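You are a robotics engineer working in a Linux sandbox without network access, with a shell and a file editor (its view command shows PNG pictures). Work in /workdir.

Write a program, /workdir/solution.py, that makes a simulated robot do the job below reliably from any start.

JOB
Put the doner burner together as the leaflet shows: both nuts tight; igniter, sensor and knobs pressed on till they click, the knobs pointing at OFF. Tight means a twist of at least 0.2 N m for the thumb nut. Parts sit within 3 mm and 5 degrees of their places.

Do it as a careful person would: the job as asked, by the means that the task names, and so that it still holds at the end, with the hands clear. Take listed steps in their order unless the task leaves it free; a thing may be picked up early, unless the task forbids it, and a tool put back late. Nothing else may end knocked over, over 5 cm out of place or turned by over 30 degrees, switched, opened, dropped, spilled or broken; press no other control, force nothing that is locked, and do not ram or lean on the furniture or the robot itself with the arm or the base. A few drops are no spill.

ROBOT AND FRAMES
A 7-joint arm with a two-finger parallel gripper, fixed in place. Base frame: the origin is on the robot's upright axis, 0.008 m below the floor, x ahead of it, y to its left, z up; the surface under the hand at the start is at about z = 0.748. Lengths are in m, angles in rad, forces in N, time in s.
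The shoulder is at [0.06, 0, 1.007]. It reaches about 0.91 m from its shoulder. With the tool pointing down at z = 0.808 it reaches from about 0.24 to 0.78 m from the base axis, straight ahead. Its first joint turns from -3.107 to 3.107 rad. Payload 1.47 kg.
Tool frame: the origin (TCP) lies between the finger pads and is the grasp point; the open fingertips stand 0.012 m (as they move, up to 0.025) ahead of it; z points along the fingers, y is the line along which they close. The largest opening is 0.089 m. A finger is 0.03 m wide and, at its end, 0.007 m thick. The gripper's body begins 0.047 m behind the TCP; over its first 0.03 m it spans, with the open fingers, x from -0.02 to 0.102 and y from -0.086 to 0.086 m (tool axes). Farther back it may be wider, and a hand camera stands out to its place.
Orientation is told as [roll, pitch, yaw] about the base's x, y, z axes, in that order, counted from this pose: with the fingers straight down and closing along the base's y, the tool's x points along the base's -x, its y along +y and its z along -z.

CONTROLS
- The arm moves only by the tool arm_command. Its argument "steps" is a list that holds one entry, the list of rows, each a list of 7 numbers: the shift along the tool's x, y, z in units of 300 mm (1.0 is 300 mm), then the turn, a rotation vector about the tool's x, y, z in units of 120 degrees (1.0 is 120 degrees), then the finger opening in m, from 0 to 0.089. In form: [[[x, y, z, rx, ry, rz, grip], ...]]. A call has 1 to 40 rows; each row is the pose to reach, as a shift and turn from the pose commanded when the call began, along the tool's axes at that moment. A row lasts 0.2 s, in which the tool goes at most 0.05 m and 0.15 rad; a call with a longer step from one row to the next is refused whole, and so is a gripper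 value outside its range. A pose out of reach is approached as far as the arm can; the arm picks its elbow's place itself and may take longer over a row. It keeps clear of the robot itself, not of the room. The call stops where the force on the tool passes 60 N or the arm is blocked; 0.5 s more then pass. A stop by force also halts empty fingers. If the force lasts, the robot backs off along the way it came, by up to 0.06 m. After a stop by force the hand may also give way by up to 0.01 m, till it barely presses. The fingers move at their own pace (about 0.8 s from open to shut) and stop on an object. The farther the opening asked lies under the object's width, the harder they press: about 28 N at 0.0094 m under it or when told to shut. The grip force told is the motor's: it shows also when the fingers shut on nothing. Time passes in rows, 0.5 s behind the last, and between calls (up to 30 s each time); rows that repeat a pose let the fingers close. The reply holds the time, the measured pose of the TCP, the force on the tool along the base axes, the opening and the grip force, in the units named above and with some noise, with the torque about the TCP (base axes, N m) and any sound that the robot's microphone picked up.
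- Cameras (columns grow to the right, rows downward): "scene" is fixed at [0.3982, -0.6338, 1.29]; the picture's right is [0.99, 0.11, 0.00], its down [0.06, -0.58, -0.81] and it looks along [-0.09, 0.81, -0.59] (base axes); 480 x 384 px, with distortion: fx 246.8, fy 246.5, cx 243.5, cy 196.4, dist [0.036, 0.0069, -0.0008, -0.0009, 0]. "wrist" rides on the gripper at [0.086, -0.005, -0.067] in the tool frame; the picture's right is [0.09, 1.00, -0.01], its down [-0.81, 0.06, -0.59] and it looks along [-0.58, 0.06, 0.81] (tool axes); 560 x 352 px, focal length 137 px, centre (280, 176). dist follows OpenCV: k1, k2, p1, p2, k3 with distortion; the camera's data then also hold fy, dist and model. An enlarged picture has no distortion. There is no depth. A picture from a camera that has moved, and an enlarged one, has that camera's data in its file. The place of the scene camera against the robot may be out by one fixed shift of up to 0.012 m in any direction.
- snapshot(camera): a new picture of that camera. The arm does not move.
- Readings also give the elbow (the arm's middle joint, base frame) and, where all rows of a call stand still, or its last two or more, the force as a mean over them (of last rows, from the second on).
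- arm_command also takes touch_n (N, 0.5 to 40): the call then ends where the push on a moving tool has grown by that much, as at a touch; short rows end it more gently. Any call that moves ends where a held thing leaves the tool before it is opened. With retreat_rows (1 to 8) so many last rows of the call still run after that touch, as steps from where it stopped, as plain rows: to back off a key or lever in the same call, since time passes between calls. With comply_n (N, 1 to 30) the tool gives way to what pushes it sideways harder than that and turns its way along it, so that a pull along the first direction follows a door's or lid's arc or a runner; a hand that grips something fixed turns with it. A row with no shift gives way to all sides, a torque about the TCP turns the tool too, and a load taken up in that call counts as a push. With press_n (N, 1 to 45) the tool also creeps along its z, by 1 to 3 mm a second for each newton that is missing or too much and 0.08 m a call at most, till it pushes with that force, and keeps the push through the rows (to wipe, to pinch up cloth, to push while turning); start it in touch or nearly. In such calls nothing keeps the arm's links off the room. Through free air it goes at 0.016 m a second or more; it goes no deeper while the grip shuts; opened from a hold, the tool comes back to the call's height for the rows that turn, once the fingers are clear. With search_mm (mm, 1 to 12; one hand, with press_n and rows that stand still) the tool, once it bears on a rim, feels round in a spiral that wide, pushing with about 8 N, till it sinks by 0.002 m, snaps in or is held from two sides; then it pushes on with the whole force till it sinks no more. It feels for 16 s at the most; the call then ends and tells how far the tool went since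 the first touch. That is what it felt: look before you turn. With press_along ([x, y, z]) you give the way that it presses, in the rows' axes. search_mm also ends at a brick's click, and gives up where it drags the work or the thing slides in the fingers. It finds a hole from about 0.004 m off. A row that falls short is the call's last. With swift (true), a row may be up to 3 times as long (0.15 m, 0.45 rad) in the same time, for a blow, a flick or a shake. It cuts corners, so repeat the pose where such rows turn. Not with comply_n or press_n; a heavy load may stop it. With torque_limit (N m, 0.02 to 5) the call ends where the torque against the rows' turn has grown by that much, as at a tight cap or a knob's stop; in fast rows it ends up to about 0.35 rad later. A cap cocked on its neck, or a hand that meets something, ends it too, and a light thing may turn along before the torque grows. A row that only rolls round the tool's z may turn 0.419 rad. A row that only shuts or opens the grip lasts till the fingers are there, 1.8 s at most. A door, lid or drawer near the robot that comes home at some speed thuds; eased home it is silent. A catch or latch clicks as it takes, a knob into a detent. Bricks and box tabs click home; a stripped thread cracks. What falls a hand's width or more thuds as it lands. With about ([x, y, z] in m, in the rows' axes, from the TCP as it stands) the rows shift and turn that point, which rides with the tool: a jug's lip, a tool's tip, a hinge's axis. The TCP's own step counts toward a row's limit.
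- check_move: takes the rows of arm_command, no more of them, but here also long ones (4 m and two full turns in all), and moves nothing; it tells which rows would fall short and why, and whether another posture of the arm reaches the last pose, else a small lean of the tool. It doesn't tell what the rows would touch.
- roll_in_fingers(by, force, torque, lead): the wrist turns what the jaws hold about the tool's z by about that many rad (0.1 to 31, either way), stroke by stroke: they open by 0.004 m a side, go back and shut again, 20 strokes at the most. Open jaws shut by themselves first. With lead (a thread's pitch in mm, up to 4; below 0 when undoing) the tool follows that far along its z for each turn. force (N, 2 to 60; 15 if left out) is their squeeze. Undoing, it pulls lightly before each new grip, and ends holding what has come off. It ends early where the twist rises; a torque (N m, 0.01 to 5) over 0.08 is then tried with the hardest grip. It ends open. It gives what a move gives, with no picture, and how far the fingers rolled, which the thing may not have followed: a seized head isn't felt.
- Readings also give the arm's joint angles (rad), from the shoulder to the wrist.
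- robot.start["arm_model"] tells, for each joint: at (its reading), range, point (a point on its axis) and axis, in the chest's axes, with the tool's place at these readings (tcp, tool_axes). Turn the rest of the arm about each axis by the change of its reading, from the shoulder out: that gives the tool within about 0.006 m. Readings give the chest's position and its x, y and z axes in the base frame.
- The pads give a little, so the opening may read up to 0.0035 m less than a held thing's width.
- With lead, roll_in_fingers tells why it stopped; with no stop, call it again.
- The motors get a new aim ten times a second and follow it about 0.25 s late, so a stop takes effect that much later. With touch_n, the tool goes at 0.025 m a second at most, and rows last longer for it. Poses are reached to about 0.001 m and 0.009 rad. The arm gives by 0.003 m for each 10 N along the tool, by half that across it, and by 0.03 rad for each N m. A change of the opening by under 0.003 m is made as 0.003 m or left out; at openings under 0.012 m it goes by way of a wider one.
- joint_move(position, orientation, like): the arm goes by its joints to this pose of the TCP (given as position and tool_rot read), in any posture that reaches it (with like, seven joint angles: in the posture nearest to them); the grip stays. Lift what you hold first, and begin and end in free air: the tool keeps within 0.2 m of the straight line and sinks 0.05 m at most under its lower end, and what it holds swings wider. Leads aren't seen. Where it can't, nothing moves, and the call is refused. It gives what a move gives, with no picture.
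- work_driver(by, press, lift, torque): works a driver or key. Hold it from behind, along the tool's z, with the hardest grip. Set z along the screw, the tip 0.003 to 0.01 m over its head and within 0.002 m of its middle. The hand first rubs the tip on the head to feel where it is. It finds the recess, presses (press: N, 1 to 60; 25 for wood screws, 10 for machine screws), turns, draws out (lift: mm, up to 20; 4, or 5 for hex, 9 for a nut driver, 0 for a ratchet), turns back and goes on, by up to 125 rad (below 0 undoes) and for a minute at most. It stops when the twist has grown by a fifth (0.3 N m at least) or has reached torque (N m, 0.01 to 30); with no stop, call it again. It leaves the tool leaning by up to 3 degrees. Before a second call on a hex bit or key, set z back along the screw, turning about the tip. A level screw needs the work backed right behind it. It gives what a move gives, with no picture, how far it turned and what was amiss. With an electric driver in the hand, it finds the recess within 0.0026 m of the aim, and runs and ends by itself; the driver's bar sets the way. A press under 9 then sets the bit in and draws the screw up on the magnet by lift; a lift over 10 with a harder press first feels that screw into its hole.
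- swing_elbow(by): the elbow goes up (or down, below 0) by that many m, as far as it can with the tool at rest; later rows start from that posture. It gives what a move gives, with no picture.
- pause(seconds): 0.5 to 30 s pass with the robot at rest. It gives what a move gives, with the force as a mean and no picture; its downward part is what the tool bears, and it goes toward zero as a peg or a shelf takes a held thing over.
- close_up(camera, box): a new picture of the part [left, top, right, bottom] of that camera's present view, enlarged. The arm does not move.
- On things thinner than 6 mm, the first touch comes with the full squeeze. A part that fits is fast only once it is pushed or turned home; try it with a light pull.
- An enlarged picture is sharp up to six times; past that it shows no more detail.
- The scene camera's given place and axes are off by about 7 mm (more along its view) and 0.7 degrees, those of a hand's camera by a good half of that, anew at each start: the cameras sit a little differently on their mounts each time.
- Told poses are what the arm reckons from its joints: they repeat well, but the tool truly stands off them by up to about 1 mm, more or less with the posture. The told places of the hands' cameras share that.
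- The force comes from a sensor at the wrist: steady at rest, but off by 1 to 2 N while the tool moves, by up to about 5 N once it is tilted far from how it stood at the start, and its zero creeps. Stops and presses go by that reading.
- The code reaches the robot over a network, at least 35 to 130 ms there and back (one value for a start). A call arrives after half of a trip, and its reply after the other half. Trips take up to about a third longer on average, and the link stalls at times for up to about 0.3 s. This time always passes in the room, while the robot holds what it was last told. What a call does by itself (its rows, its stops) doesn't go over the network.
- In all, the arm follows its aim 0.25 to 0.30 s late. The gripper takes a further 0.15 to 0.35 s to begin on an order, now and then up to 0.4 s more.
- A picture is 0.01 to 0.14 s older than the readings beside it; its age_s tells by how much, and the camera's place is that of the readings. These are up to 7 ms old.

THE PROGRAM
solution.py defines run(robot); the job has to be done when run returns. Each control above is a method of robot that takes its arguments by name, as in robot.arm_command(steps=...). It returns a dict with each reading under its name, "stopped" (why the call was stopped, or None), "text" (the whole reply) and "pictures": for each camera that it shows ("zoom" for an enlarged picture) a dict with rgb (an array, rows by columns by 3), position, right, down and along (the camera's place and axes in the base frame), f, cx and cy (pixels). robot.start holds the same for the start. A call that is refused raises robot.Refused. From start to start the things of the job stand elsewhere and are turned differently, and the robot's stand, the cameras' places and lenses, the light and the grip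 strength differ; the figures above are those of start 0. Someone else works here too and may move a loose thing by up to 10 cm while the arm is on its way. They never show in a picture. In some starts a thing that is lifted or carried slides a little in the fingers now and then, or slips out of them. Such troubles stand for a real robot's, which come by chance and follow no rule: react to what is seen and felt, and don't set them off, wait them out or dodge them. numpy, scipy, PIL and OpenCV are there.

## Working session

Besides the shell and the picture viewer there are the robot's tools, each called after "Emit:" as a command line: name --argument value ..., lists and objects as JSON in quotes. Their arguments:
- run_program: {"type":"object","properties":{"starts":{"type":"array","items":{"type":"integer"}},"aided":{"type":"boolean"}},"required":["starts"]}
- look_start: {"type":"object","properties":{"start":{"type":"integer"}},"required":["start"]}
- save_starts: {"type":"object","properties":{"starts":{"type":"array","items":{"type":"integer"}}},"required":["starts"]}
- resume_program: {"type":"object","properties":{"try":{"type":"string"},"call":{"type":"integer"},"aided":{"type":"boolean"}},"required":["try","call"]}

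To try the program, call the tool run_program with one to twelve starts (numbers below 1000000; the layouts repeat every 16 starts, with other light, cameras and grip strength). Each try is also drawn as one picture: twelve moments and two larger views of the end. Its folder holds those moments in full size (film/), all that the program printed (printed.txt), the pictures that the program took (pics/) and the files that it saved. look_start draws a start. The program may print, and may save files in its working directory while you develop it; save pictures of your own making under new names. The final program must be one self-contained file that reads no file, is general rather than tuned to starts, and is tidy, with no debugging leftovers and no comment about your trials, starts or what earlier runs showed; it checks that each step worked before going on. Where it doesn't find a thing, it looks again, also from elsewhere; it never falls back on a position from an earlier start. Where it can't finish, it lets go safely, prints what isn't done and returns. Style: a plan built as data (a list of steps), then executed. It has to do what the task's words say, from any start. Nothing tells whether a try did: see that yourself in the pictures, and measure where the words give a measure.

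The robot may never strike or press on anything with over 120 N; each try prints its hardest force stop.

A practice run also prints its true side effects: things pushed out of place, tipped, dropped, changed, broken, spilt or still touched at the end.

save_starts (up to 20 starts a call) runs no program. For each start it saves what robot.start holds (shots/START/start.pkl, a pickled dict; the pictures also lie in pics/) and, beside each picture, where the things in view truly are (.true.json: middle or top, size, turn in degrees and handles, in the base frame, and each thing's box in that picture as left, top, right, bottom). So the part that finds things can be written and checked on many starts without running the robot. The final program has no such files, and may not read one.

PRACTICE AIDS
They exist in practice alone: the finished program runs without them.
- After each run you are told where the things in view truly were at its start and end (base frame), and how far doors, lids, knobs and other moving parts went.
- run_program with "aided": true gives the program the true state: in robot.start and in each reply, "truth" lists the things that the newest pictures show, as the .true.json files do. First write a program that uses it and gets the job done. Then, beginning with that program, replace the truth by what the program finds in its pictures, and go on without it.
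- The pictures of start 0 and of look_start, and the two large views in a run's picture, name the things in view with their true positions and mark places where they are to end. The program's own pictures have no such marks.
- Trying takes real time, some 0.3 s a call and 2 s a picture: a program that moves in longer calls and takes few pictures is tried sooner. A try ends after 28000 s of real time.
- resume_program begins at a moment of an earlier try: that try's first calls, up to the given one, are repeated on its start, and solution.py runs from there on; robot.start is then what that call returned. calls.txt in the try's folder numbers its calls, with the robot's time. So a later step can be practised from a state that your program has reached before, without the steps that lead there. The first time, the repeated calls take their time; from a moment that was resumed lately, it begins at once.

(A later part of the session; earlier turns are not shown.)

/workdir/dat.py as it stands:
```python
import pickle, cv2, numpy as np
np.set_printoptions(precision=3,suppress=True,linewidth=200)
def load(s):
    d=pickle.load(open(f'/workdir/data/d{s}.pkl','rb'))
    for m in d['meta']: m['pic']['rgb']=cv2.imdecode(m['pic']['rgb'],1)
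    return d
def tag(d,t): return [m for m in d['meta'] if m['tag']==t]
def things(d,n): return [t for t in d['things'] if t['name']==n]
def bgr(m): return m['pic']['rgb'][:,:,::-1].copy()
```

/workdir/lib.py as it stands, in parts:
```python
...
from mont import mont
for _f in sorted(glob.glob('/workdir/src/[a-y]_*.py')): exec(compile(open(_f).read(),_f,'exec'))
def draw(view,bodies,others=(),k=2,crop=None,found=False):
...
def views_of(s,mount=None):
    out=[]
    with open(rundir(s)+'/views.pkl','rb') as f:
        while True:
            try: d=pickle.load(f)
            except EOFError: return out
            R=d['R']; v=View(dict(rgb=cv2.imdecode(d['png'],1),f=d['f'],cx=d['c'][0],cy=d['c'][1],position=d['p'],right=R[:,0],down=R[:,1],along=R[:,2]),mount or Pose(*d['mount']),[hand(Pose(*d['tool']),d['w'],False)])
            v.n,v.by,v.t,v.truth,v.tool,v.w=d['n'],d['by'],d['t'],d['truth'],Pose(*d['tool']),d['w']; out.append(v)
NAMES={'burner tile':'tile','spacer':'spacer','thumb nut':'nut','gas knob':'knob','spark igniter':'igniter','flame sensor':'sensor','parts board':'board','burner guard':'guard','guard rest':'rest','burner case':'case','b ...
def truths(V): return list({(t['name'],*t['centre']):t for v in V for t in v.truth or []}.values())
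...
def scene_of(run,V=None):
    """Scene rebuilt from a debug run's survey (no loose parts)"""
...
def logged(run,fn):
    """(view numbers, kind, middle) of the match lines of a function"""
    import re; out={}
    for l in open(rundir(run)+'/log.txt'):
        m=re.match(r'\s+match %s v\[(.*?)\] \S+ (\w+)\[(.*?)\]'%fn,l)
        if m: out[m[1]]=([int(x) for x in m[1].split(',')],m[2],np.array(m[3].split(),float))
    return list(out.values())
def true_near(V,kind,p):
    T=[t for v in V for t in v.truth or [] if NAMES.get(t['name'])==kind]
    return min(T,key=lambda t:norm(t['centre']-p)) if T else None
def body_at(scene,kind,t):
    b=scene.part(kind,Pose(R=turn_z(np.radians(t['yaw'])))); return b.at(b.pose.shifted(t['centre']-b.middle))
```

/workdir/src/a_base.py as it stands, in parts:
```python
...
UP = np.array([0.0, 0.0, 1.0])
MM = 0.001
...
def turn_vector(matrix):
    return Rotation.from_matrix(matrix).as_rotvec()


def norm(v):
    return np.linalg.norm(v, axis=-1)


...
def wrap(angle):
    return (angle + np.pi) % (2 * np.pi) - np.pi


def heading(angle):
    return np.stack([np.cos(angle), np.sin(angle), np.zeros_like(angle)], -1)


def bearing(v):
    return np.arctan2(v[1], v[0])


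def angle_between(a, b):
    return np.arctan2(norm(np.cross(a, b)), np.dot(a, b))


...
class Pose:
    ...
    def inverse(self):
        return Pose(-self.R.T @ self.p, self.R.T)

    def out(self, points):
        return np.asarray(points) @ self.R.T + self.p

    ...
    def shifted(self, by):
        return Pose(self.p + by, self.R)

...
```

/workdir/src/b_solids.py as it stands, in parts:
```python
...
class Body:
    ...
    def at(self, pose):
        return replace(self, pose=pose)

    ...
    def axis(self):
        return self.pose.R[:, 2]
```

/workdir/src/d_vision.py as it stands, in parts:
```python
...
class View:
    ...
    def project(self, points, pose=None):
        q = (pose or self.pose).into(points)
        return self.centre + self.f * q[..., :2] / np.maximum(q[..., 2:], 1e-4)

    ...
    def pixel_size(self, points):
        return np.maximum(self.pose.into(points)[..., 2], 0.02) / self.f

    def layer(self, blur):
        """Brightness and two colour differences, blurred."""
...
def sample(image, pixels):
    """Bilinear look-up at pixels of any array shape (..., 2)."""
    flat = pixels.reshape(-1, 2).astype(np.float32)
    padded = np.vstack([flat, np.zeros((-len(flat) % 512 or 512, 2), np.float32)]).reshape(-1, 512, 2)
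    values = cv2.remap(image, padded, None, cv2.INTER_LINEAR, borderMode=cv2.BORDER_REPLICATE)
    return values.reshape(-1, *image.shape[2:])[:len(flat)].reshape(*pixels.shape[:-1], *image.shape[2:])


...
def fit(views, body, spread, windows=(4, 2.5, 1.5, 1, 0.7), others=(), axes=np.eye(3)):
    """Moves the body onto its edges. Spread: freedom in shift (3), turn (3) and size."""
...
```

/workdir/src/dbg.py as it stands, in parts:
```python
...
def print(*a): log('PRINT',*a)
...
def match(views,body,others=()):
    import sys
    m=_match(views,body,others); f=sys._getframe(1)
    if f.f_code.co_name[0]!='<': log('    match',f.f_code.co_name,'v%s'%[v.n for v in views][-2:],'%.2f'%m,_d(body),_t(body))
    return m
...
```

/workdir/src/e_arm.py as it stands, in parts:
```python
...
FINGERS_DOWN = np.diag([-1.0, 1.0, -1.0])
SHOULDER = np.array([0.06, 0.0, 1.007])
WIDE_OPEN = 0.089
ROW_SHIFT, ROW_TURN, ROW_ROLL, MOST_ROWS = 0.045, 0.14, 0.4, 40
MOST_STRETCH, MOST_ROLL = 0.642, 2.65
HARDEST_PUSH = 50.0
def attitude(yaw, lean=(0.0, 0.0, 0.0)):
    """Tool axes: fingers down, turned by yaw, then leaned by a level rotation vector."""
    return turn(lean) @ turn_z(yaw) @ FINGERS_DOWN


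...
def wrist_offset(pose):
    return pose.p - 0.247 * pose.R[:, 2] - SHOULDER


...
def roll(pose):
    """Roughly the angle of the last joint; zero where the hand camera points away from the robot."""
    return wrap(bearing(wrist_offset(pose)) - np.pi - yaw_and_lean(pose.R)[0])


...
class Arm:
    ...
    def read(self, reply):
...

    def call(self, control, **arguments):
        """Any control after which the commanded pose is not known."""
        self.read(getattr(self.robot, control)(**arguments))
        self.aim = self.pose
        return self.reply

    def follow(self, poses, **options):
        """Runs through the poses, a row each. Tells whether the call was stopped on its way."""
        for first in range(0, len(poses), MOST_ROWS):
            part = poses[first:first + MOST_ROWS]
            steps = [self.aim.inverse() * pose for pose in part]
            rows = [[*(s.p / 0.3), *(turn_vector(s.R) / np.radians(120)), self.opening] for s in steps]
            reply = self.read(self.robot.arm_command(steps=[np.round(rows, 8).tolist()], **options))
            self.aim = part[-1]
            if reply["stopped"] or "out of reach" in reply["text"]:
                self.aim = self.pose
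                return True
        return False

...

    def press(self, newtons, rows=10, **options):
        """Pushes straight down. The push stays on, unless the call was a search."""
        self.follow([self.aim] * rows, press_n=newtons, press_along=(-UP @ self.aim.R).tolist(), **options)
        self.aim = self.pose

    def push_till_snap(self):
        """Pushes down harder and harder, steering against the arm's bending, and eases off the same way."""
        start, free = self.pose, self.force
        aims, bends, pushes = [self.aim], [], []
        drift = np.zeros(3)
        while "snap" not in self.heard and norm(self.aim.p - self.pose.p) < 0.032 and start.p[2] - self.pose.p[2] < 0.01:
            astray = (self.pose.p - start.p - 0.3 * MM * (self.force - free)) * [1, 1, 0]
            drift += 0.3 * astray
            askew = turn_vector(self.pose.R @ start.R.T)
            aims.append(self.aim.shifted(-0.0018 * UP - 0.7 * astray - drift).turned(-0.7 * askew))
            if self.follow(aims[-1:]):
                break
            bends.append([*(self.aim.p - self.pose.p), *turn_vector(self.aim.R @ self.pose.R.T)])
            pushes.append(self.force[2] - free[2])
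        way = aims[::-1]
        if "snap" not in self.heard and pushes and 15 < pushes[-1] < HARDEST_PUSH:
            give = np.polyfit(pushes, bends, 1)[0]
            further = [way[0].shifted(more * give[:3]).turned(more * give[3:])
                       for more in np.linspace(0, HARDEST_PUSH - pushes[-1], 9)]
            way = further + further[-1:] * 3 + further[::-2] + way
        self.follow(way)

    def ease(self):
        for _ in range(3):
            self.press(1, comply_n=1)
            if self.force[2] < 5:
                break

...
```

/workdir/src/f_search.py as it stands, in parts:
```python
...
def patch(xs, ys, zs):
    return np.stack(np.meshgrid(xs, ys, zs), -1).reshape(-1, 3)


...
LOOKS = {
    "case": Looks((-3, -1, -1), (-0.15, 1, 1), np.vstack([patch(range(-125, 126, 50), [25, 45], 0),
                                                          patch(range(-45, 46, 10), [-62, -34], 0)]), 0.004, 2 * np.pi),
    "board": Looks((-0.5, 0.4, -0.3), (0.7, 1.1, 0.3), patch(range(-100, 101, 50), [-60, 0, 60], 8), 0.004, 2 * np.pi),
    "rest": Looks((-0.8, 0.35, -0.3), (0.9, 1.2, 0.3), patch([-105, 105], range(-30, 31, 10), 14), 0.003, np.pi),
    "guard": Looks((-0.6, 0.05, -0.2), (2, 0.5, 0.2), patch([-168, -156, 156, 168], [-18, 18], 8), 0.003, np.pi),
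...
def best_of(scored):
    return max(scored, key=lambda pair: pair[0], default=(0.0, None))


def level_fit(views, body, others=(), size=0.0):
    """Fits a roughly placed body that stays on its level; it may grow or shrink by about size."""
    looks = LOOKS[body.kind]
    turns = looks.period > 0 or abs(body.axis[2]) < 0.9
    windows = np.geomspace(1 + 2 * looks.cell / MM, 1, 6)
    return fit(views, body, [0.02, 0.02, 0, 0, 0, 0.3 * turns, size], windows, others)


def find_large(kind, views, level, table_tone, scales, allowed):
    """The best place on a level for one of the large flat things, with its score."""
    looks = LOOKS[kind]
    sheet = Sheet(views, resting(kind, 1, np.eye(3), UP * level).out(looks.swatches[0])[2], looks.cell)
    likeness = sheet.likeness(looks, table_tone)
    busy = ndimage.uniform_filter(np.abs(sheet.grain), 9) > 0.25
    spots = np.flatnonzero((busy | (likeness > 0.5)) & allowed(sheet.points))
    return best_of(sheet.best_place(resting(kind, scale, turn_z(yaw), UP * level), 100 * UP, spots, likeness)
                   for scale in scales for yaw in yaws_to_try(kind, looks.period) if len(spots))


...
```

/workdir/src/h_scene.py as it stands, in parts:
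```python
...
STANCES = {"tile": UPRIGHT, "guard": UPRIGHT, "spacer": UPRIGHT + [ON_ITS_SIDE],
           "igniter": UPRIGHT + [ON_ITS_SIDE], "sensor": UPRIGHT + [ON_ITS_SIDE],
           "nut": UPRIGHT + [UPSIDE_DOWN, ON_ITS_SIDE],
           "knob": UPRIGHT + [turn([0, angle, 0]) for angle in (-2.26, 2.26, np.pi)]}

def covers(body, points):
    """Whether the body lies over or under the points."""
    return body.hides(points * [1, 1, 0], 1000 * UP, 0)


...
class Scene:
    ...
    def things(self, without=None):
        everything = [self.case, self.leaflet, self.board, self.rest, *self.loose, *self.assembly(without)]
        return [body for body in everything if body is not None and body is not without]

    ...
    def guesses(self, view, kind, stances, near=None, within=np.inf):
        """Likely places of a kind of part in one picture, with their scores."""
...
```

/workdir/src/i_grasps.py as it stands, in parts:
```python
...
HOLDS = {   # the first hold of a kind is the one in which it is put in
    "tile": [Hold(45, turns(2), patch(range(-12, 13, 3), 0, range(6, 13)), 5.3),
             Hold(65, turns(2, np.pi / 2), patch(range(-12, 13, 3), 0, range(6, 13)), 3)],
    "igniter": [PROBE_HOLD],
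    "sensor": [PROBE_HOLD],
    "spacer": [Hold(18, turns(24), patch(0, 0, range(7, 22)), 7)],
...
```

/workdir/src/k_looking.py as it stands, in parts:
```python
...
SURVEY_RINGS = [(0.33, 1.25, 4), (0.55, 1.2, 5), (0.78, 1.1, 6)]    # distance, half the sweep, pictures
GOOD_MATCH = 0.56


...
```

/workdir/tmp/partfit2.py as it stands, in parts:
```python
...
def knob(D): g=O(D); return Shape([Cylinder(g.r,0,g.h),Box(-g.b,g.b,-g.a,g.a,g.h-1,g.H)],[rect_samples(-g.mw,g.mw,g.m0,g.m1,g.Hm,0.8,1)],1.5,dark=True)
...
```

```bash
cd /workdir && cp -r src tmp/src_v1 && python3 - <<'EOF'
def edit(p,pairs):
    t=open(p).read()
    for a,b,new in pairs:
        i=t.index(a); j=t.index(b,i) if b else len(t)
        t=t[:i]+new+t[j:]
    open(p,'w').write(t)
edit('src/e_arm.py',[
("ROW_SHIFT, ROW_TURN, ROW_ROLL","MOST_STRETCH, MOST","ROW_SHIFT, ROW_TURN, MOST_ROWS = 0.045, 0.14, 40\n"),
("    def press(self","    def push_till_snap",'''    def feel_for_hole(self):
        self.follow([self.aim] * 5, press_n=6, press_along=(-UP @ self.aim.R).tolist(), search_mm=3.5)
        self.aim = self.pose

'''),
("    def ease(self)",None,'''    def swing_to(self, pose):
        """Goes by the joints to a pose high in free air, ending with the elbow up."""
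        like = [bearing(wrist_offset(pose)), 0.1, 0, 1.9, 0, 1.2, roll(pose)]
        orientation = Rotation.from_matrix(pose.R @ FINGERS_DOWN).as_euler("xyz")
        self.read(self.robot.joint_move(position=pose.p.tolist(), orientation=orientation.tolist(),
                                        like=np.array(like).tolist()))
        self.aim = self.pose

    def unfold(self):
        """Takes up an easy posture from which all of the table is in reach."""
        angle = np.clip(bearing(self.pose.p - SHOULDER), -1, 1)
        self.swing_to(Pose(SHOULDER + 0.45 * heading(angle) + 0.07 * UP, attitude(angle - np.pi)))

    def keep_elbow_up(self):
        """Raises the elbow if it has swung aside. Tells whether the posture is a good one."""
        if abs(self.reply["joint angles"][2]) > 0.6:
            self.read(self.robot.swing_elbow(by=0.2))
        return abs(self.reply["joint angles"][2]) < 1.0
'''),
("    def call(self, control","    def follow",""),
])
edit('src/f_search.py',[
("def find_large(","def find_large(",'''def best_match(views, bodies, others=()):
    return best_of((match(views, body, others), body) for body in bodies)


def pointed(views, knob):
    """The upright knob, turned so that its mark lies on the white stripe."""
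    strips = np.stack([patch(x, range(5, 15), 28) for x in (0, -3.6, 3.6)])

    def stripe(view, body):
        image, _ = view.layer(0.7 * MM / view.pixel_size(body.middle))
        middle, *flanks = sample(image, view.project(body.out(strips)))[..., 0].mean(1)
        return middle - max(flanks)

    turned = [knob.at(knob.pose.turned(knob.axis * angle)) for angle in np.arange(0, 2 * np.pi, 0.06)]
    return max(turned, key=lambda body: sum(stripe(view, body) for view in views))


def in_fingers(view, part, tool):
    """Where a held part is, which may have slid down the fingers or tipped between them."""
    pads = tool.out([0, 0, 0.015])

    def merit(body):
        moved = body.pose * part.pose.inverse()
        slid = np.abs((moved.out(pads) - pads) @ tool.R)
        return match([view], body) - slid @ [40, 0, 8] - 0.7 * norm(turn_vector(moved.R))

    tips = np.linspace(-0.18, 0.18, 13 if part.kind == "guard" else 5)
    starts = [part.at(part.pose.turned(tool.R[:, 1] * tip, pads).shifted(tool.R @ slide * MM))
              for tip in tips for slide in patch([-2.5, 0, 2.5], 0, range(0, 13, 3))]
    spread = [0.0003, 0.001, 0.002, 0.01, 0.03, 0.01, 0]
    return max((fit([view], body, spread, (2.5, 1.5, 1, 0.7), axes=tool.R) for body in starts), key=merit)


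''')])
open('src/h_scene.py','a').write('''
    def recognise(self, views, guess):
        """The part that close views show about where it is guessed to be; None if they show none."""
        kind, others = guess.kind, [body for body in self.things() if body is not self.board]
        starts = [guess.at(guess.pose.shifted(shift)) for shift in NUDGES]
        if kind == "guard":
            starts += [guess.at(guess.pose.turned(guess.pose.R[:, 0] * angle)) for angle in (-0.1, 0.1)]
        else:
            for R in STANCES[kind]:
                found = sorted(self.guesses(views[-1], kind, [R], guess.middle, 0.03), key=lambda pair: -pair[0])
                starts += [body for _, body in found[:2]]
        fits = [level_fit(views, body, others) for body in starts]
        if kind == "knob":
            fits = [level_fit(views, pointed(views, body), others) if body.axis[2] > 0.9 else body for body in fits]
        fits.sort(key=lambda body: -match(views, body, others))
        freedom = [0.01, 0.01, 0.01, 0.3, 0.3, 0.2 * (LOOKS[kind].period > 0), 0]
        tipped = [fit(views, body, freedom, windows, others, body.pose.R)
                  for body in fits[:4] for windows in ((5, 4, 3, 3, 2, 2, 1.5, 1, 1), (2, 1.5, 1, 1))]
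        score, part = best_match(views, tipped, others)
        if score < GOOD_MATCH:
            return None
        lies_flat = kind != "guard" and match(views, fits[0], others) > score - 0.05
        return fits[0] if lies_flat else part
''')
t=open('src/h_scene.py').read()
t=t.replace('''

def covers(''','''NUDGES = 0.0035 * np.vstack([np.zeros(3), np.eye(3), -np.eye(3)])
GOOD_MATCH = 0.56


def covers(''',1)
open('src/h_scene.py','w').write(t)
t=open('src/k_looking.py').read().replace("GOOD_MATCH = 0.56\n",""); open('src/k_looking.py','w').write(t)
EOF
sed -n 1,16p src/h_scene.py
cat > tmp/b6.py <<'EOF'
import os; os.environ['OMP_NUM_THREADS']='1'; os.environ['OPENBLAS_NUM_THREADS']='1'
import sys; sys.path.insert(0,'/workdir')
from lib import *
cv2.setNumThreads(1)
np.set_printoptions(precision=1,suppress=True,linewidth=200)
S={}; rng=np.random.default_rng(0); only=os.environ.get('K')
for run in sys.argv[1:]:
    run=run.split('/')[-1]; V=views_of(run); scene=scene_of(run,V)
    for fn in('inspect','check'):
      for ns,kind,p in logged(run,fn):
        if only and kind not in only: continue
        vs=[V[n] for n in ns]; t=true_near(vs,kind,p)
        if not t or norm(t['centre']-p)>0.02: continue
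        b=body_at(scene,kind,t)
        scene.loose=[body_at(scene,NAMES[u['name']],u) for u in truths(vs) if NAMES[u['name']] in HOLDS and norm(np.subtract(u['centre'],t['centre']))>0.003]
        g=b.at(b.pose.turned(UP*(rng.uniform(-3,3) if kind=='knob' else rng.normal()*0.002/b.radius)).shifted(rng.normal(size=3)*[.002,.002,.0005]))
        t0=time.time(); r=scene.recognise(vs,g); dt=time.time()-t0
        if r is None: print(run,fn,ns,kind,'NONE'); continue
        per=LOOKS[kind].period; e=(t['centre']-r.middle)*1000; m=match(vs,r,[x for x in scene.things() if x is not scene.board])
        dy=np.degrees(wrap((bearing(r.pose.R[:,0])-np.radians(t['yaw']))*2*np.pi/per)*per/2/np.pi) if per else 0
        tl=np.degrees(angle_between(r.axis,UP)); S.setdefault((kind,fn),[]).append([*e,dy,tl-t['tilt'],m*100,dt])
        if norm(e)>2.6 or abs(dy)>2 or abs(tl-t['tilt'])>2.5: print(run,fn,ns,kind,'%.2f'%m,e,'dyaw%.1f tilt%.1f'%(dy,tl),t['tilt'])
for k,T in sorted(S.items()): T=np.array(T); print(k,len(T),'mean',T.mean(0),'sd',T.std(0)[:5],'min score',T[:,5].min().round())
EOF
time (python3 tmp/b6.py runs/015* runs/016_start[0134] > tmp/o1 & python3 tmp/b6.py runs/016_start[2678] > tmp/o2; wait); cat tmp/o1 tmp/o2
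```

```text
# ---------------------------------------------------------------- what is known of the table

UPRIGHT = [np.eye(3)]
ON_ITS_SIDE, UPSIDE_DOWN = turn([np.pi / 2, 0, 0]), turn([np.pi, 0, 0])
STANCES = {"tile": UPRIGHT, "guard": UPRIGHT, "spacer": UPRIGHT + [ON_ITS_SIDE],
           "igniter": UPRIGHT + [ON_ITS_SIDE], "sensor": UPRIGHT + [ON_ITS_SIDE],
           "nut": UPRIGHT + [UPSIDE_DOWN, ON_ITS_SIDE],
           "knob": UPRIGHT + [turn([0, angle, 0]) for angle in (-2.26, 2.26, np.pi)]}
NUDGES = 0.0035 * np.vstack([np.zeros(3), np.eye(3), -np.eye(3)])
GOOD_MATCH = 0.56


def covers(body, points):
    """Whether the body lies over or under the points."""
016_start4 inspect [51, 52] tile 0.86 [0.8 0.8 2.8] dyaw-0.1 tilt0.0 0
016_start4 inspect [62, 63] tile 0.81 [ 0.  -0.2  2.8] dyaw-0.2 tilt0.0 0
016_start4 check [49, 50] tile 0.83 [1.3 0.8 3. ] dyaw-0.3 tilt0.0 0
('guard', 'check') 4 mean [ 0.4  0.1  0.1 -0.   0.3 72.2  1.8] sd [0.3 0.4 1.  0.4 0.2] min score 68.0
('guard', 'inspect') 15 mean [ 0.2  0.3  0.4  0.1  0.5 77.   1.8] sd [0.7 0.9 1.1 0.4 0.2] min score 71.0
('igniter', 'check') 10 mean [ 0.1  0.1 -0.3  0.   0.  87.2  0.9] sd [0.5 0.4 0.5 0.  0.1] min score 84.0
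('igniter', 'inspect') 10 mean [ 0.2  0.4 -0.   0.   0.2 74.5  0.7] sd [0.4 0.5 0.8 0.  0.2] min score 69.0
('knob', 'check') 12 mean [ 0.   0.3  0.2  0.1  0.  91.   1.6] sd [0.5 0.3 0.5 0.3 0.1] min score 87.0
('knob', 'inspect') 10 mean [ 0.1  0.3  0.6  0.2  0.  91.1  1.7] sd [0.4 0.5 0.5 0.4 0.1] min score 88.0
('nut', 'check') 12 mean [ 0.   0.4 -0.1  0.   0.2 84.6  1.1] sd [0.4 0.5 0.5 0.  0.3] min score 80.0
('nut', 'inspect') 6 mean [-0.1  0.3 -0.2  0.   0.2 85.4  0.9] sd [0.4 0.6 0.2 0.  0.4] min score 82.0
('sensor', 'check') 10 mean [ 0.   0.3  0.4  0.   0.2 87.3  0.8] sd [0.3 0.6 0.4 0.  0.2] min score 84.0
('sensor', 'inspect') 10 mean [ 0.2  0.2  0.4  0.   0.  83.1  1. ] sd [0.6 0.6 0.8 0.  0.1] min score 79.0
('spacer', 'check') 10 mean [-0.1  0.3 -0.1  0.   0.  91.9  0.8] sd [0.5 0.5 0.6 0.  0.1] min score 87.0
('spacer', 'inspect') 10 mean [ 0.2  0.3  0.2  0.   0.1 93.4  0.7] sd [0.4 0.5 0.6 0.  0.1] min score 90.0
('tile', 'check') 20 mean [ 0.1  0.4  0.3  0.1  0.3 85.4  0.6] sd [0.5 0.5 1.  0.3 0.4] min score 75.0
('tile', 'inspect') 29 mean [-0.   0.3  0.4  0.1  0.2 85.3  0.6] sd [0.4 0.3 1.  0.3 0.3] min score 76.0
016_start2 inspect [33, 34] sensor 0.79 [1.3 1.  2.4] dyaw0.0 tilt0.0 0
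016_start2 inspect [43, 44] guard 0.72 [1.  0.9 3.3] dyaw-0.7 tilt0.5 0
016_start2 inspect [47, 48] guard 0.71 [0.9 0.7 3.8] dyaw-0.7 tilt0.6 0
016_start6 inspect [37, 38] tile 0.92 [ 1.5 -1.2  1.9] dyaw-0.5 tilt0.0 0
016_start6 inspect [41, 42] tile 0.78 [ 2.7 -0.9  1.9] dyaw-0.0 tilt0.0 0
016_start6 check [87, 88] sensor 0.88 [ 1.3 -2.6  2.3] dyaw0.0 tilt0.1 0
('guard', 'check') 3 mean [ 0.2 -0.7  0.1  0.3  0.4 73.6  1.8] sd [0.3 1.3 0.3 0.3 0.3] min score 71.0
('guard', 'inspect') 12 mean [ 0.4  0.2  0.9 -0.3  0.4 80.4  1.8] sd [0.7 0.6 1.3 0.5 0.2] min score 71.0
('igniter', 'check') 6 mean [ 0.1 -0.6 -0.5  0.   0.1 85.1  0.9] sd [0.5 0.9 0.5 0.  0.1] min score 78.0
('igniter', 'inspect') 7 mean [-0.2 -0.1 -0.2  0.   0.1 74.7  0.7] sd [0.4 0.9 0.5 0.  0.1] min score 72.0
('knob', 'check') 10 mean [ 0.3 -0.4  0.3 -0.1  0.1 87.5  1.5] sd [0.4 0.8 0.5 0.4 0.1] min score 82.0
('knob', 'inspect') 11 mean [ 0.2 -0.6  0.4 -0.   0.2 88.8  1.5] sd [0.5 0.7 0.6 0.3 0.1] min score 83.0
('nut', 'check') 12 mean [ 0.1 -0.5 -0.1  0.   0.1 84.5  1.2] sd [0.6 0.9 0.5 0.  0.2] min score 81.0
('nut', 'inspect') 7 mean [-0.2 -0.3  0.2  0.   0.2 83.9  0.9] sd [0.5 0.9 0.6 0.  0.4] min score 80.0
('sensor', 'check') 6 mean [ 0.  -0.7  0.5  0.   0.1 85.5  0.8] sd [0.7 1.1 1.  0.  0.1] min score 83.0
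('sensor', 'inspect') 7 mean [ 0.  -0.5  0.5  0.   0.1 82.3  1. ] sd [0.6 0.9 1.1 0.  0.1] min score 77.0
('spacer', 'check') 6 mean [ 0.1 -0.6  0.3  0.   0.  91.7  0.7] sd [0.6 1.1 0.8 0.  0.1] min score 89.0
('spacer', 'inspect') 7 mean [ 0.  -0.5  0.7  0.   0.1 91.8  0.7] sd [0.5 1.  0.5 0.  0.1] min score 90.0
('tile', 'check') 13 mean [ 0.3 -0.5  0.3 -0.2  0.4 86.2  0.6] sd [0.6 0.9 0.6 0.3 0.5] min score 80.0
('tile', 'inspect') 24 mean [ 0.3 -0.2  0.6  0.   0.1 86.1  0.6] sd [0.8 0.6 0.9 0.3 0.2] min score 72.0
real	2m55.428s
user	5m9.398s
sys	0m2.711s
```

```bash
cd /workdir && wc -l src/*.py && cat build.py
```

```text
   95 src/a_base.py
  167 src/b_solids.py
   98 src/c_shapes.py
   89 src/collect.py
  160 src/d_vision.py
   71 src/dbg.py
  175 src/e_arm.py
   86 src/exp1.py
   75 src/exp2.py
   26 src/exp3.py
  195 src/f_search.py
   63 src/g_eye.py
  136 src/h_scene.py
  117 src/i_grasps.py
   26 src/j_plan.py
  173 src/k_looking.py
  288 src/l_fitting.py
   11 src/m_run.py
    9 src/xp.py
 2060 total
"""build.py [extra pieces...] -> solution.py = src/[a-y]_*.py + extras (src/NAME.py)"""
import sys,glob
fs=sorted(glob.glob('/workdir/src/[a-y]_*.py'))+[f'/workdir/src/{n}.py' for n in sys.argv[1:]]
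t=''.join(open(f).read() for f in fs); compile(t,'solution.py','exec'); open('/workdir/solution.py','w').write(t); print(len(t.splitlines()),'lines')
```

```bash
cd /workdir && cat src/a_base.py src/b_solids.py src/c_shapes.py
```

```text
"""Puts the doner burner together as its leaflet shows.

The hand camera is calibrated on the burner case, every part is found by fitting its
shape to the edges in close-up pictures, and a list of steps (PLAN) is worked through.
Shapes are given in mm at nominal size; everything else is in m, rad, N and the base frame.
"""
from dataclasses import dataclass, field, replace
from functools import cached_property, lru_cache
from itertools import product

import cv2
import numpy as np
from scipy import ndimage
from scipy.spatial.transform import Rotation

UP = np.array([0.0, 0.0, 1.0])
MM = 0.001


class Trouble(Exception):
    """An action did not work out; its step may be tried again."""


class Lost(Exception):
    """The job cannot go on."""


# ---------------------------------------------------------------- geometry

def turn(vector):
    return Rotation.from_rotvec(vector).as_matrix()


def turn_z(angle):
    return turn(UP * angle)


def turn_vector(matrix):
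    return Rotation.from_matrix(matrix).as_rotvec()


def norm(v):
    return np.linalg.norm(v, axis=-1)


def unit(v):
    v = np.asarray(v, float)
    return v / (norm(v)[..., None] + 1e-12)


def wrap(angle):
    return (angle + np.pi) % (2 * np.pi) - np.pi


def heading(angle):
    return np.stack([np.cos(angle), np.sin(angle), np.zeros_like(angle)], -1)


def bearing(v):
    return np.arctan2(v[1], v[0])


def angle_between(a, b):
    return np.arctan2(norm(np.cross(a, b)), np.dot(a, b))


def swing(a, b):
    """The shortest turn, as a rotation vector, that takes direction a to b."""
    return unit(np.cross(a, b)) * angle_between(a, b)


@dataclass(frozen=True, eq=False)
class Pose:
    p: np.ndarray = field(default_factory=lambda: np.zeros(3))
    R: np.ndarray = field(default_factory=lambda: np.eye(3))

    def __mul__(self, other):
        return Pose(self.R @ other.p + self.p, self.R @ other.R)

    def inverse(self):
        return Pose(-self.R.T @ self.p, self.R.T)

    def out(self, points):
        return np.asarray(points) @ self.R.T + self.p

    def into(self, points):
        return (np.asarray(points) - self.p) @ self.R

    def shifted(self, by):
        return Pose(self.p + by, self.R)

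    def turned(self, vector, about=None):
        about = self.p if about is None else about
        R = turn(vector)
        return Pose(about + R @ (self.p - about), R @ self.R)


# ---------------------------------------------------------------- solids and their edges
# An edge sample is a row: point (3), tangent (3), sign. Seen from outside, sign +1 means
# that the side to the left of the tangent is the brighter one, -1 the darker, 0 either.

def line_samples(a, b, step, sign=0):
    a, b = np.asarray(a, float), np.asarray(b, float)
    n = max(1, int(norm(b - a) / step))
    points = a + np.outer((np.arange(n) + 0.5) / n, b - a)
    return np.column_stack([points, np.tile(unit(b - a), (n, 1)), np.full(n, sign)])


def ring_samples(x, y, z, r, step, sign=0):
    n = max(12, int(2 * np.pi * r / step))
    out = heading(np.arange(n) * 2 * np.pi / n)
    return np.column_stack([out * r + [x, y, z], np.cross(UP, out), np.full(n, sign)])


def rect_samples(x0, x1, y0, y1, z, step, sign=0):
    corners = [(x0, y0, z), (x1, y0, z), (x1, y1, z), (x0, y1, z)]
    return np.vstack([line_samples(corners[i - 1], corners[i], step, sign) for i in range(4)])


def slab(start, way, low, high):
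    way = np.where(np.abs(way) < 1e-9, 1e-9, way)
    a, b = (low - start) / way, (high - start) / way
    return np.minimum(a, b), np.maximum(a, b)


class Box:
    def __init__(self, x0, x1, y0, y1, z0, z1, edges="top bottom sides"):
        self.low, self.high = np.array([x0, y0, z0], float), np.array([x1, y1, z1], float)
        self.edges = edges

    def fixed_edges(self, step):
        (x0, y0, z0), (x1, y1, z1) = self.low, self.high
        found = [rect_samples(x0, x1, y0, y1, z, step)
                 for z, name in ((z1, "top"), (z0, "bottom")) if name in self.edges]
        if "sides" in self.edges:
            found += [line_samples((x, y, z0), (x, y, z1), step) for x in (x0, x1) for y in (y0, y1)]
        return found

    def contour(self, eye, step):
        return []

    def crossing(self, start, way, margin):
        near, far = slab(start, way, self.low - margin, self.high + margin)
        return near.max(-1), far.min(-1)

    def distance(self, points):
        outside = np.maximum(self.low - points, points - self.high)
        return norm(np.maximum(outside, 0)) + np.minimum(outside.max(-1), 0)

    def surface(self, step):
        axes = [np.linspace(a, b, int((b - a) / step) + 2) for a, b in zip(self.low, self.high)]
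        points = np.stack(np.meshgrid(*axes), -1).reshape(-1, 3)
        return points[self.distance(points) > -1e-6]


class Cylinder:
    def __init__(self, r, z0, z1, x=0.0, y=0.0, edges="top bottom sides"):
        self.r, self.z0, self.z1, self.xy, self.edges = r, z0, z1, np.array([x, y], float), edges

    def fixed_edges(self, step):
        return [ring_samples(*self.xy, z, self.r, step)
                for z, name in ((self.z1, "top"), (self.z0, "bottom")) if name in self.edges]

    def contour(self, eye, step):
        to_eye = eye[:2] - self.xy
        if "sides" not in self.edges or norm(to_eye) < 1.5 * self.r:
            return []
        half = np.arccos(self.r / norm(to_eye))
        feet = [self.xy + self.r * heading(bearing(to_eye) + side * half)[:2] for side in (-1, 1)]
        return [line_samples((*foot, self.z0), (*foot, self.z1), step) for foot in feet]

    def crossing(self, start, way, margin):
        near, far = slab(start[..., 2], way[..., 2], self.z0 - margin, self.z1 + margin)
        offset, flat = start[..., :2] - self.xy, way[..., :2]
        a, b = (flat ** 2).sum(-1) + 1e-12, (offset * flat).sum(-1)
        square = b * b - a * ((offset ** 2).sum(-1) - (self.r + margin) ** 2)
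        root = np.sign(square) * np.sqrt(np.abs(square))
        return np.maximum(near, (-b - root) / a), np.minimum(far, (-b + root) / a)

    def distance(self, points):
        outside = np.stack([norm(points[..., :2] - self.xy) - self.r,
                            np.maximum(self.z0 - points[..., 2], points[..., 2] - self.z1)], -1)
        return norm(np.maximum(outside, 0)) + np.minimum(outside.max(-1), 0)

    def surface(self, step):
        levels = np.linspace(self.z0, self.z1, int((self.z1 - self.z0) / step) + 2)
        rings = [(z, self.r) for z in levels] + [(z, self.r / 2) for z in (self.z0, self.z1)]
        return np.vstack([ring_samples(*self.xy, z, r, step)[:, :3] for z, r in rings])


class Shape:
    """A union of solids with marks (prints, holes) on it. A dark shape shows no creases."""

    def __init__(self, solids, marks=(), step=1.5, grain=4.0, dark=False):
        self.solids, self.step, self.dark = solids, step, dark
        self.fixed = np.vstack([e for solid in solids for e in solid.fixed_edges(step)] + [np.zeros((0, 7))])
        self.marks = np.vstack([*marks, np.zeros((0, 7))])
        self.cloud = np.vstack([solid.surface(grain) for solid in solids])
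        self.cloud = self.cloud[self.distance(self.cloud) > -0.1]
        self.middle = (self.cloud.min(0) + self.cloud.max(0)) / 2
        self.radius = norm(self.cloud - self.middle).max()
        self.width = np.ptp(self.cloud[:, 1])

    def hides(self, points, eye, margin):
        hidden = np.zeros(points.shape[:-1], bool)
        for solid in self.solids:
            near, far = solid.crossing(points, eye - points, margin)
            hidden |= (far > near) & (far > 0) & (near < 1)
        return hidden

    def visible_edges(self, eye):
        samples = np.vstack([self.fixed] + [e for s in self.solids for e in s.contour(eye, self.step)])
        if self.dark:
            left = 0.3 * unit(np.cross(eye - samples[:, :3], samples[:, 3:6]))
            covered = [self.hides(2 * (samples[:, :3] + side * left) - eye, eye, 0) for side in (-1, 1)]
            samples[:, 6] = covered[0].astype(float) - covered[1]
            samples = samples[samples[:, 6] != 0]
        samples = np.vstack([samples, self.marks])
        return samples[~self.hides(samples[:, :3], eye, -0.15)]

    def distance(self, points):
        return np.min([solid.distance(points) for solid in self.solids], 0)


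@dataclass(frozen=True, eq=False)
class Body:
    """A shape of a given size at a pose."""
    kind: str
    shape: Shape
    pose: Pose
    scale: float = 1.0

    def out(self, points):
        return self.pose.out(np.asarray(points, float) * (self.scale * MM))

    def into(self, points):
        return self.pose.into(points) / (self.scale * MM)

    def at(self, pose):
        return replace(self, pose=pose)

    def distance(self, points):
        return self.shape.distance(self.into(points)) * self.scale * MM

    def hides(self, points, eye, margin=1.0):
        return self.shape.hides(self.into(points), self.into(eye), margin)

    @property
    def middle(self):
        return self.out(self.shape.middle)

    @property
    def radius(self):
        return self.shape.radius * self.scale * MM

    @property
    def cloud(self):
        return self.out(self.shape.cloud)

    @property
    def axis(self):
        return self.pose.R[:, 2]


# ---------------------------------------------------------------- the things of the job
# The case's frame: origin in the middle of its top, x toward the gas inlet, y toward the tiles.

CASE_HEIGHT, STUD_TOP, SOCKET_TOP, STEM_TOP, RIM_TOP = 44.0, 46.0, 14.0, 16.0, 3.6
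POCKETS = [(-105, 35), (-35, 35), (35, 35), (105, 35)]
STUDS = [(-162, 35), (162, 35)]
SOCKETS = [(-70, -10), (70, -10)]
DIALS = [(-125, -36), (125, -36)]
BOARD_TOP, REST_TOP = 8.0, 14.0


def case_shape():
    solids = [Box(-178.1, 178.1, -73.4, 74.6, -CASE_HEIGHT, 0, "top"),
              Box(-141.5, 141.5, 8.4, 61.6, 0, RIM_TOP, ""), Box(178, 204, -44, -28, -30, -14, "")]
    marks = [rect_samples(-54.8, 54.8, -67.7, -28.4, 0, 2, -1)]
    marks += [rect_samples(-141.5, 141.5, 8.4, 61.6, z, 2.5, -1) for z in (0, RIM_TOP)]
    for stud, socket, dial in zip(STUDS, SOCKETS, DIALS):
        solids += [Cylinder(3.8, 0, STUD_TOP - 0.8, *stud), Cylinder(7.85, 0, SOCKET_TOP, *socket),
                   Cylinder(6.5, 0, 5, *dial, ""), Cylinder(2.8, 5, STEM_TOP - 0.3, *dial, "top sides")]
        marks += [ring_samples(*dial, 0, 33.5, 3), ring_samples(*socket, SOCKET_TOP, 3.3, 1.5, -1)]
    return Shape(solids, marks, step=2.0, grain=6.0)


def guard_shape():
    frame = [(147.6, 176, -28, 28), (-176, -147.6, -28, 28), (-149, 149, 25, 28), (-149, 149, -28, -25)]
    bars = [line_samples((x + side, -23, 5.6), (x + side, 23, 5.6), 6)
            for x in 14.95 * np.arange(-9, 10) for side in (-1.15, 1.15)]
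    holes = [ring_samples(x, 0, 7.8, 4.6, 1.0) for x, _ in STUDS]
    return Shape([Box(*extent, 0.5, 7.8, "top bottom") for extent in frame], bars + holes, step=3.0)


def probe_shape(tip_radius, tip_top):
    return Shape([Cylinder(3, 0, 13, edges="bottom sides"), Cylinder(6, 11.8, 36),
                  Cylinder(3.5, 36, 38.5, edges=""), Cylinder(tip_radius, 38.5, tip_top, edges="top sides")],
                 step=1.0, grain=3.0)


def board_shape():
    posts = [Cylinder(3.2, BOARD_TOP, 16, x, 42, "") for x in (-86, -30)]
    posts += [Cylinder(7, BOARD_TOP, 22, x, 42, "top") for x in (28, 85)]
    return Shape([Box(-114.5, 114.5, -74.5, 74.5, 0, BOARD_TOP - 0.4, "top")] + posts,
                 [ring_samples(x, 42, 22, 3.6, 1.0, -1) for x in (28, 85)], step=4.0, grain=5.0)


SHAPES = {
    "case": case_shape(),
    "board": board_shape(),
    "rest": Shape([Box(99, 111, -36, 36, 0, REST_TOP, "top"), Box(-111, -99, -36, 36, 0, REST_TOP, "top"),
                   Box(-100, 100, -7, 7, 0, 4, "top")], step=3.0),
    "guard": guard_shape(),
    "tile": Shape([Box(-32.4, 32.4, -22.4, 22.4, 0.4, 12.5)], step=2.0),
    "igniter": probe_shape(1.33, 49.5),
    "sensor": probe_shape(2.3, 48.5),
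    "spacer": Shape([Cylinder(8.9, 0.2, 21.8)], [ring_samples(0, 0, 21.8, 5.3, 1.5, -1),
                                                 ring_samples(0, 0, 0.2, 5.3, 1.5, 1)], 1.2, 3.0, dark=True),
    "nut": Shape([Cylinder(13.45, 4, 14), Cylinder(8, 0, 4, edges="bottom sides")],
                 [ring_samples(0, 0, 14, 4.4, 0.8, -1), ring_samples(0, 0, 0, 4.4, 0.8, 1)], 1.3, 3.0),
    "knob": Shape([Cylinder(19, 0, 11.4), Box(-5.4, 5.4, -17.4, 17.4, 10.4, 26.8)],
                  [rect_samples(-1.42, 1.42, 2.9, 16.2, 28, 0.6, 1)], dark=True),
}


# ---------------------------------------------------------------- the hand

def tip_depth(opening):
    """How far the fingertips stand ahead of the TCP; they swing on links."""
    return np.sqrt(0.055 ** 2 - (opening / 2 - 0.0092) ** 2) - 0.0304


def mirrored(x0, x1, y0, y1, z0, z1):
    return [Box(x0, x1, y0, y1, z0, z1), Box(x0, x1, -y1, -y0, z0, z1)]


def finger_outline(opening):
    """The ends of the fingers as the hand camera sees them."""
    y, z = opening / MM / 2, tip_depth(opening) / MM - 1.8
    shape = Shape(mirrored(-14.3, 13.5, y, y + 1.1, z - 34, z + 1) + mirrored(-16.8, 16.1, y + 1, y + 6.9, z - 34, z),
                  step=0.7, grain=20, dark=True)
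    shape.fixed = shape.fixed[shape.fixed[:, 2] > z - 14]
    return shape


@lru_cache(maxsize=256)
def hand_shape(opening_mm, whole):
    """The room that the fingers and the gripper take; whole: with the camera and the wrist."""
    y, z = opening_mm / 2, tip_depth(opening_mm * MM) / MM
    solids = (mirrored(-16, 16, y, y + 7, z - 18, z) + mirrored(-16.5, 16.5, y, y + 12, z - 36, z - 18)
              + mirrored(-19, 19, y, y + 24, z - 52, z - 36) + mirrored(-19, 19, min(y, 12), y + 42, -47, z - 52)
              + [Box(-30, 30, -86, 86, -77, -47)])
    if whole:
        solids += [Box(30, 104, -32, 32, -115, -47), Box(-45, 60, -62, 62, -300, -77)]
    return Shape(solids, grain=300)


def hand(tool, opening, whole=True):
    return Body("hand", hand_shape(round(opening / MM), whole), tool)
```

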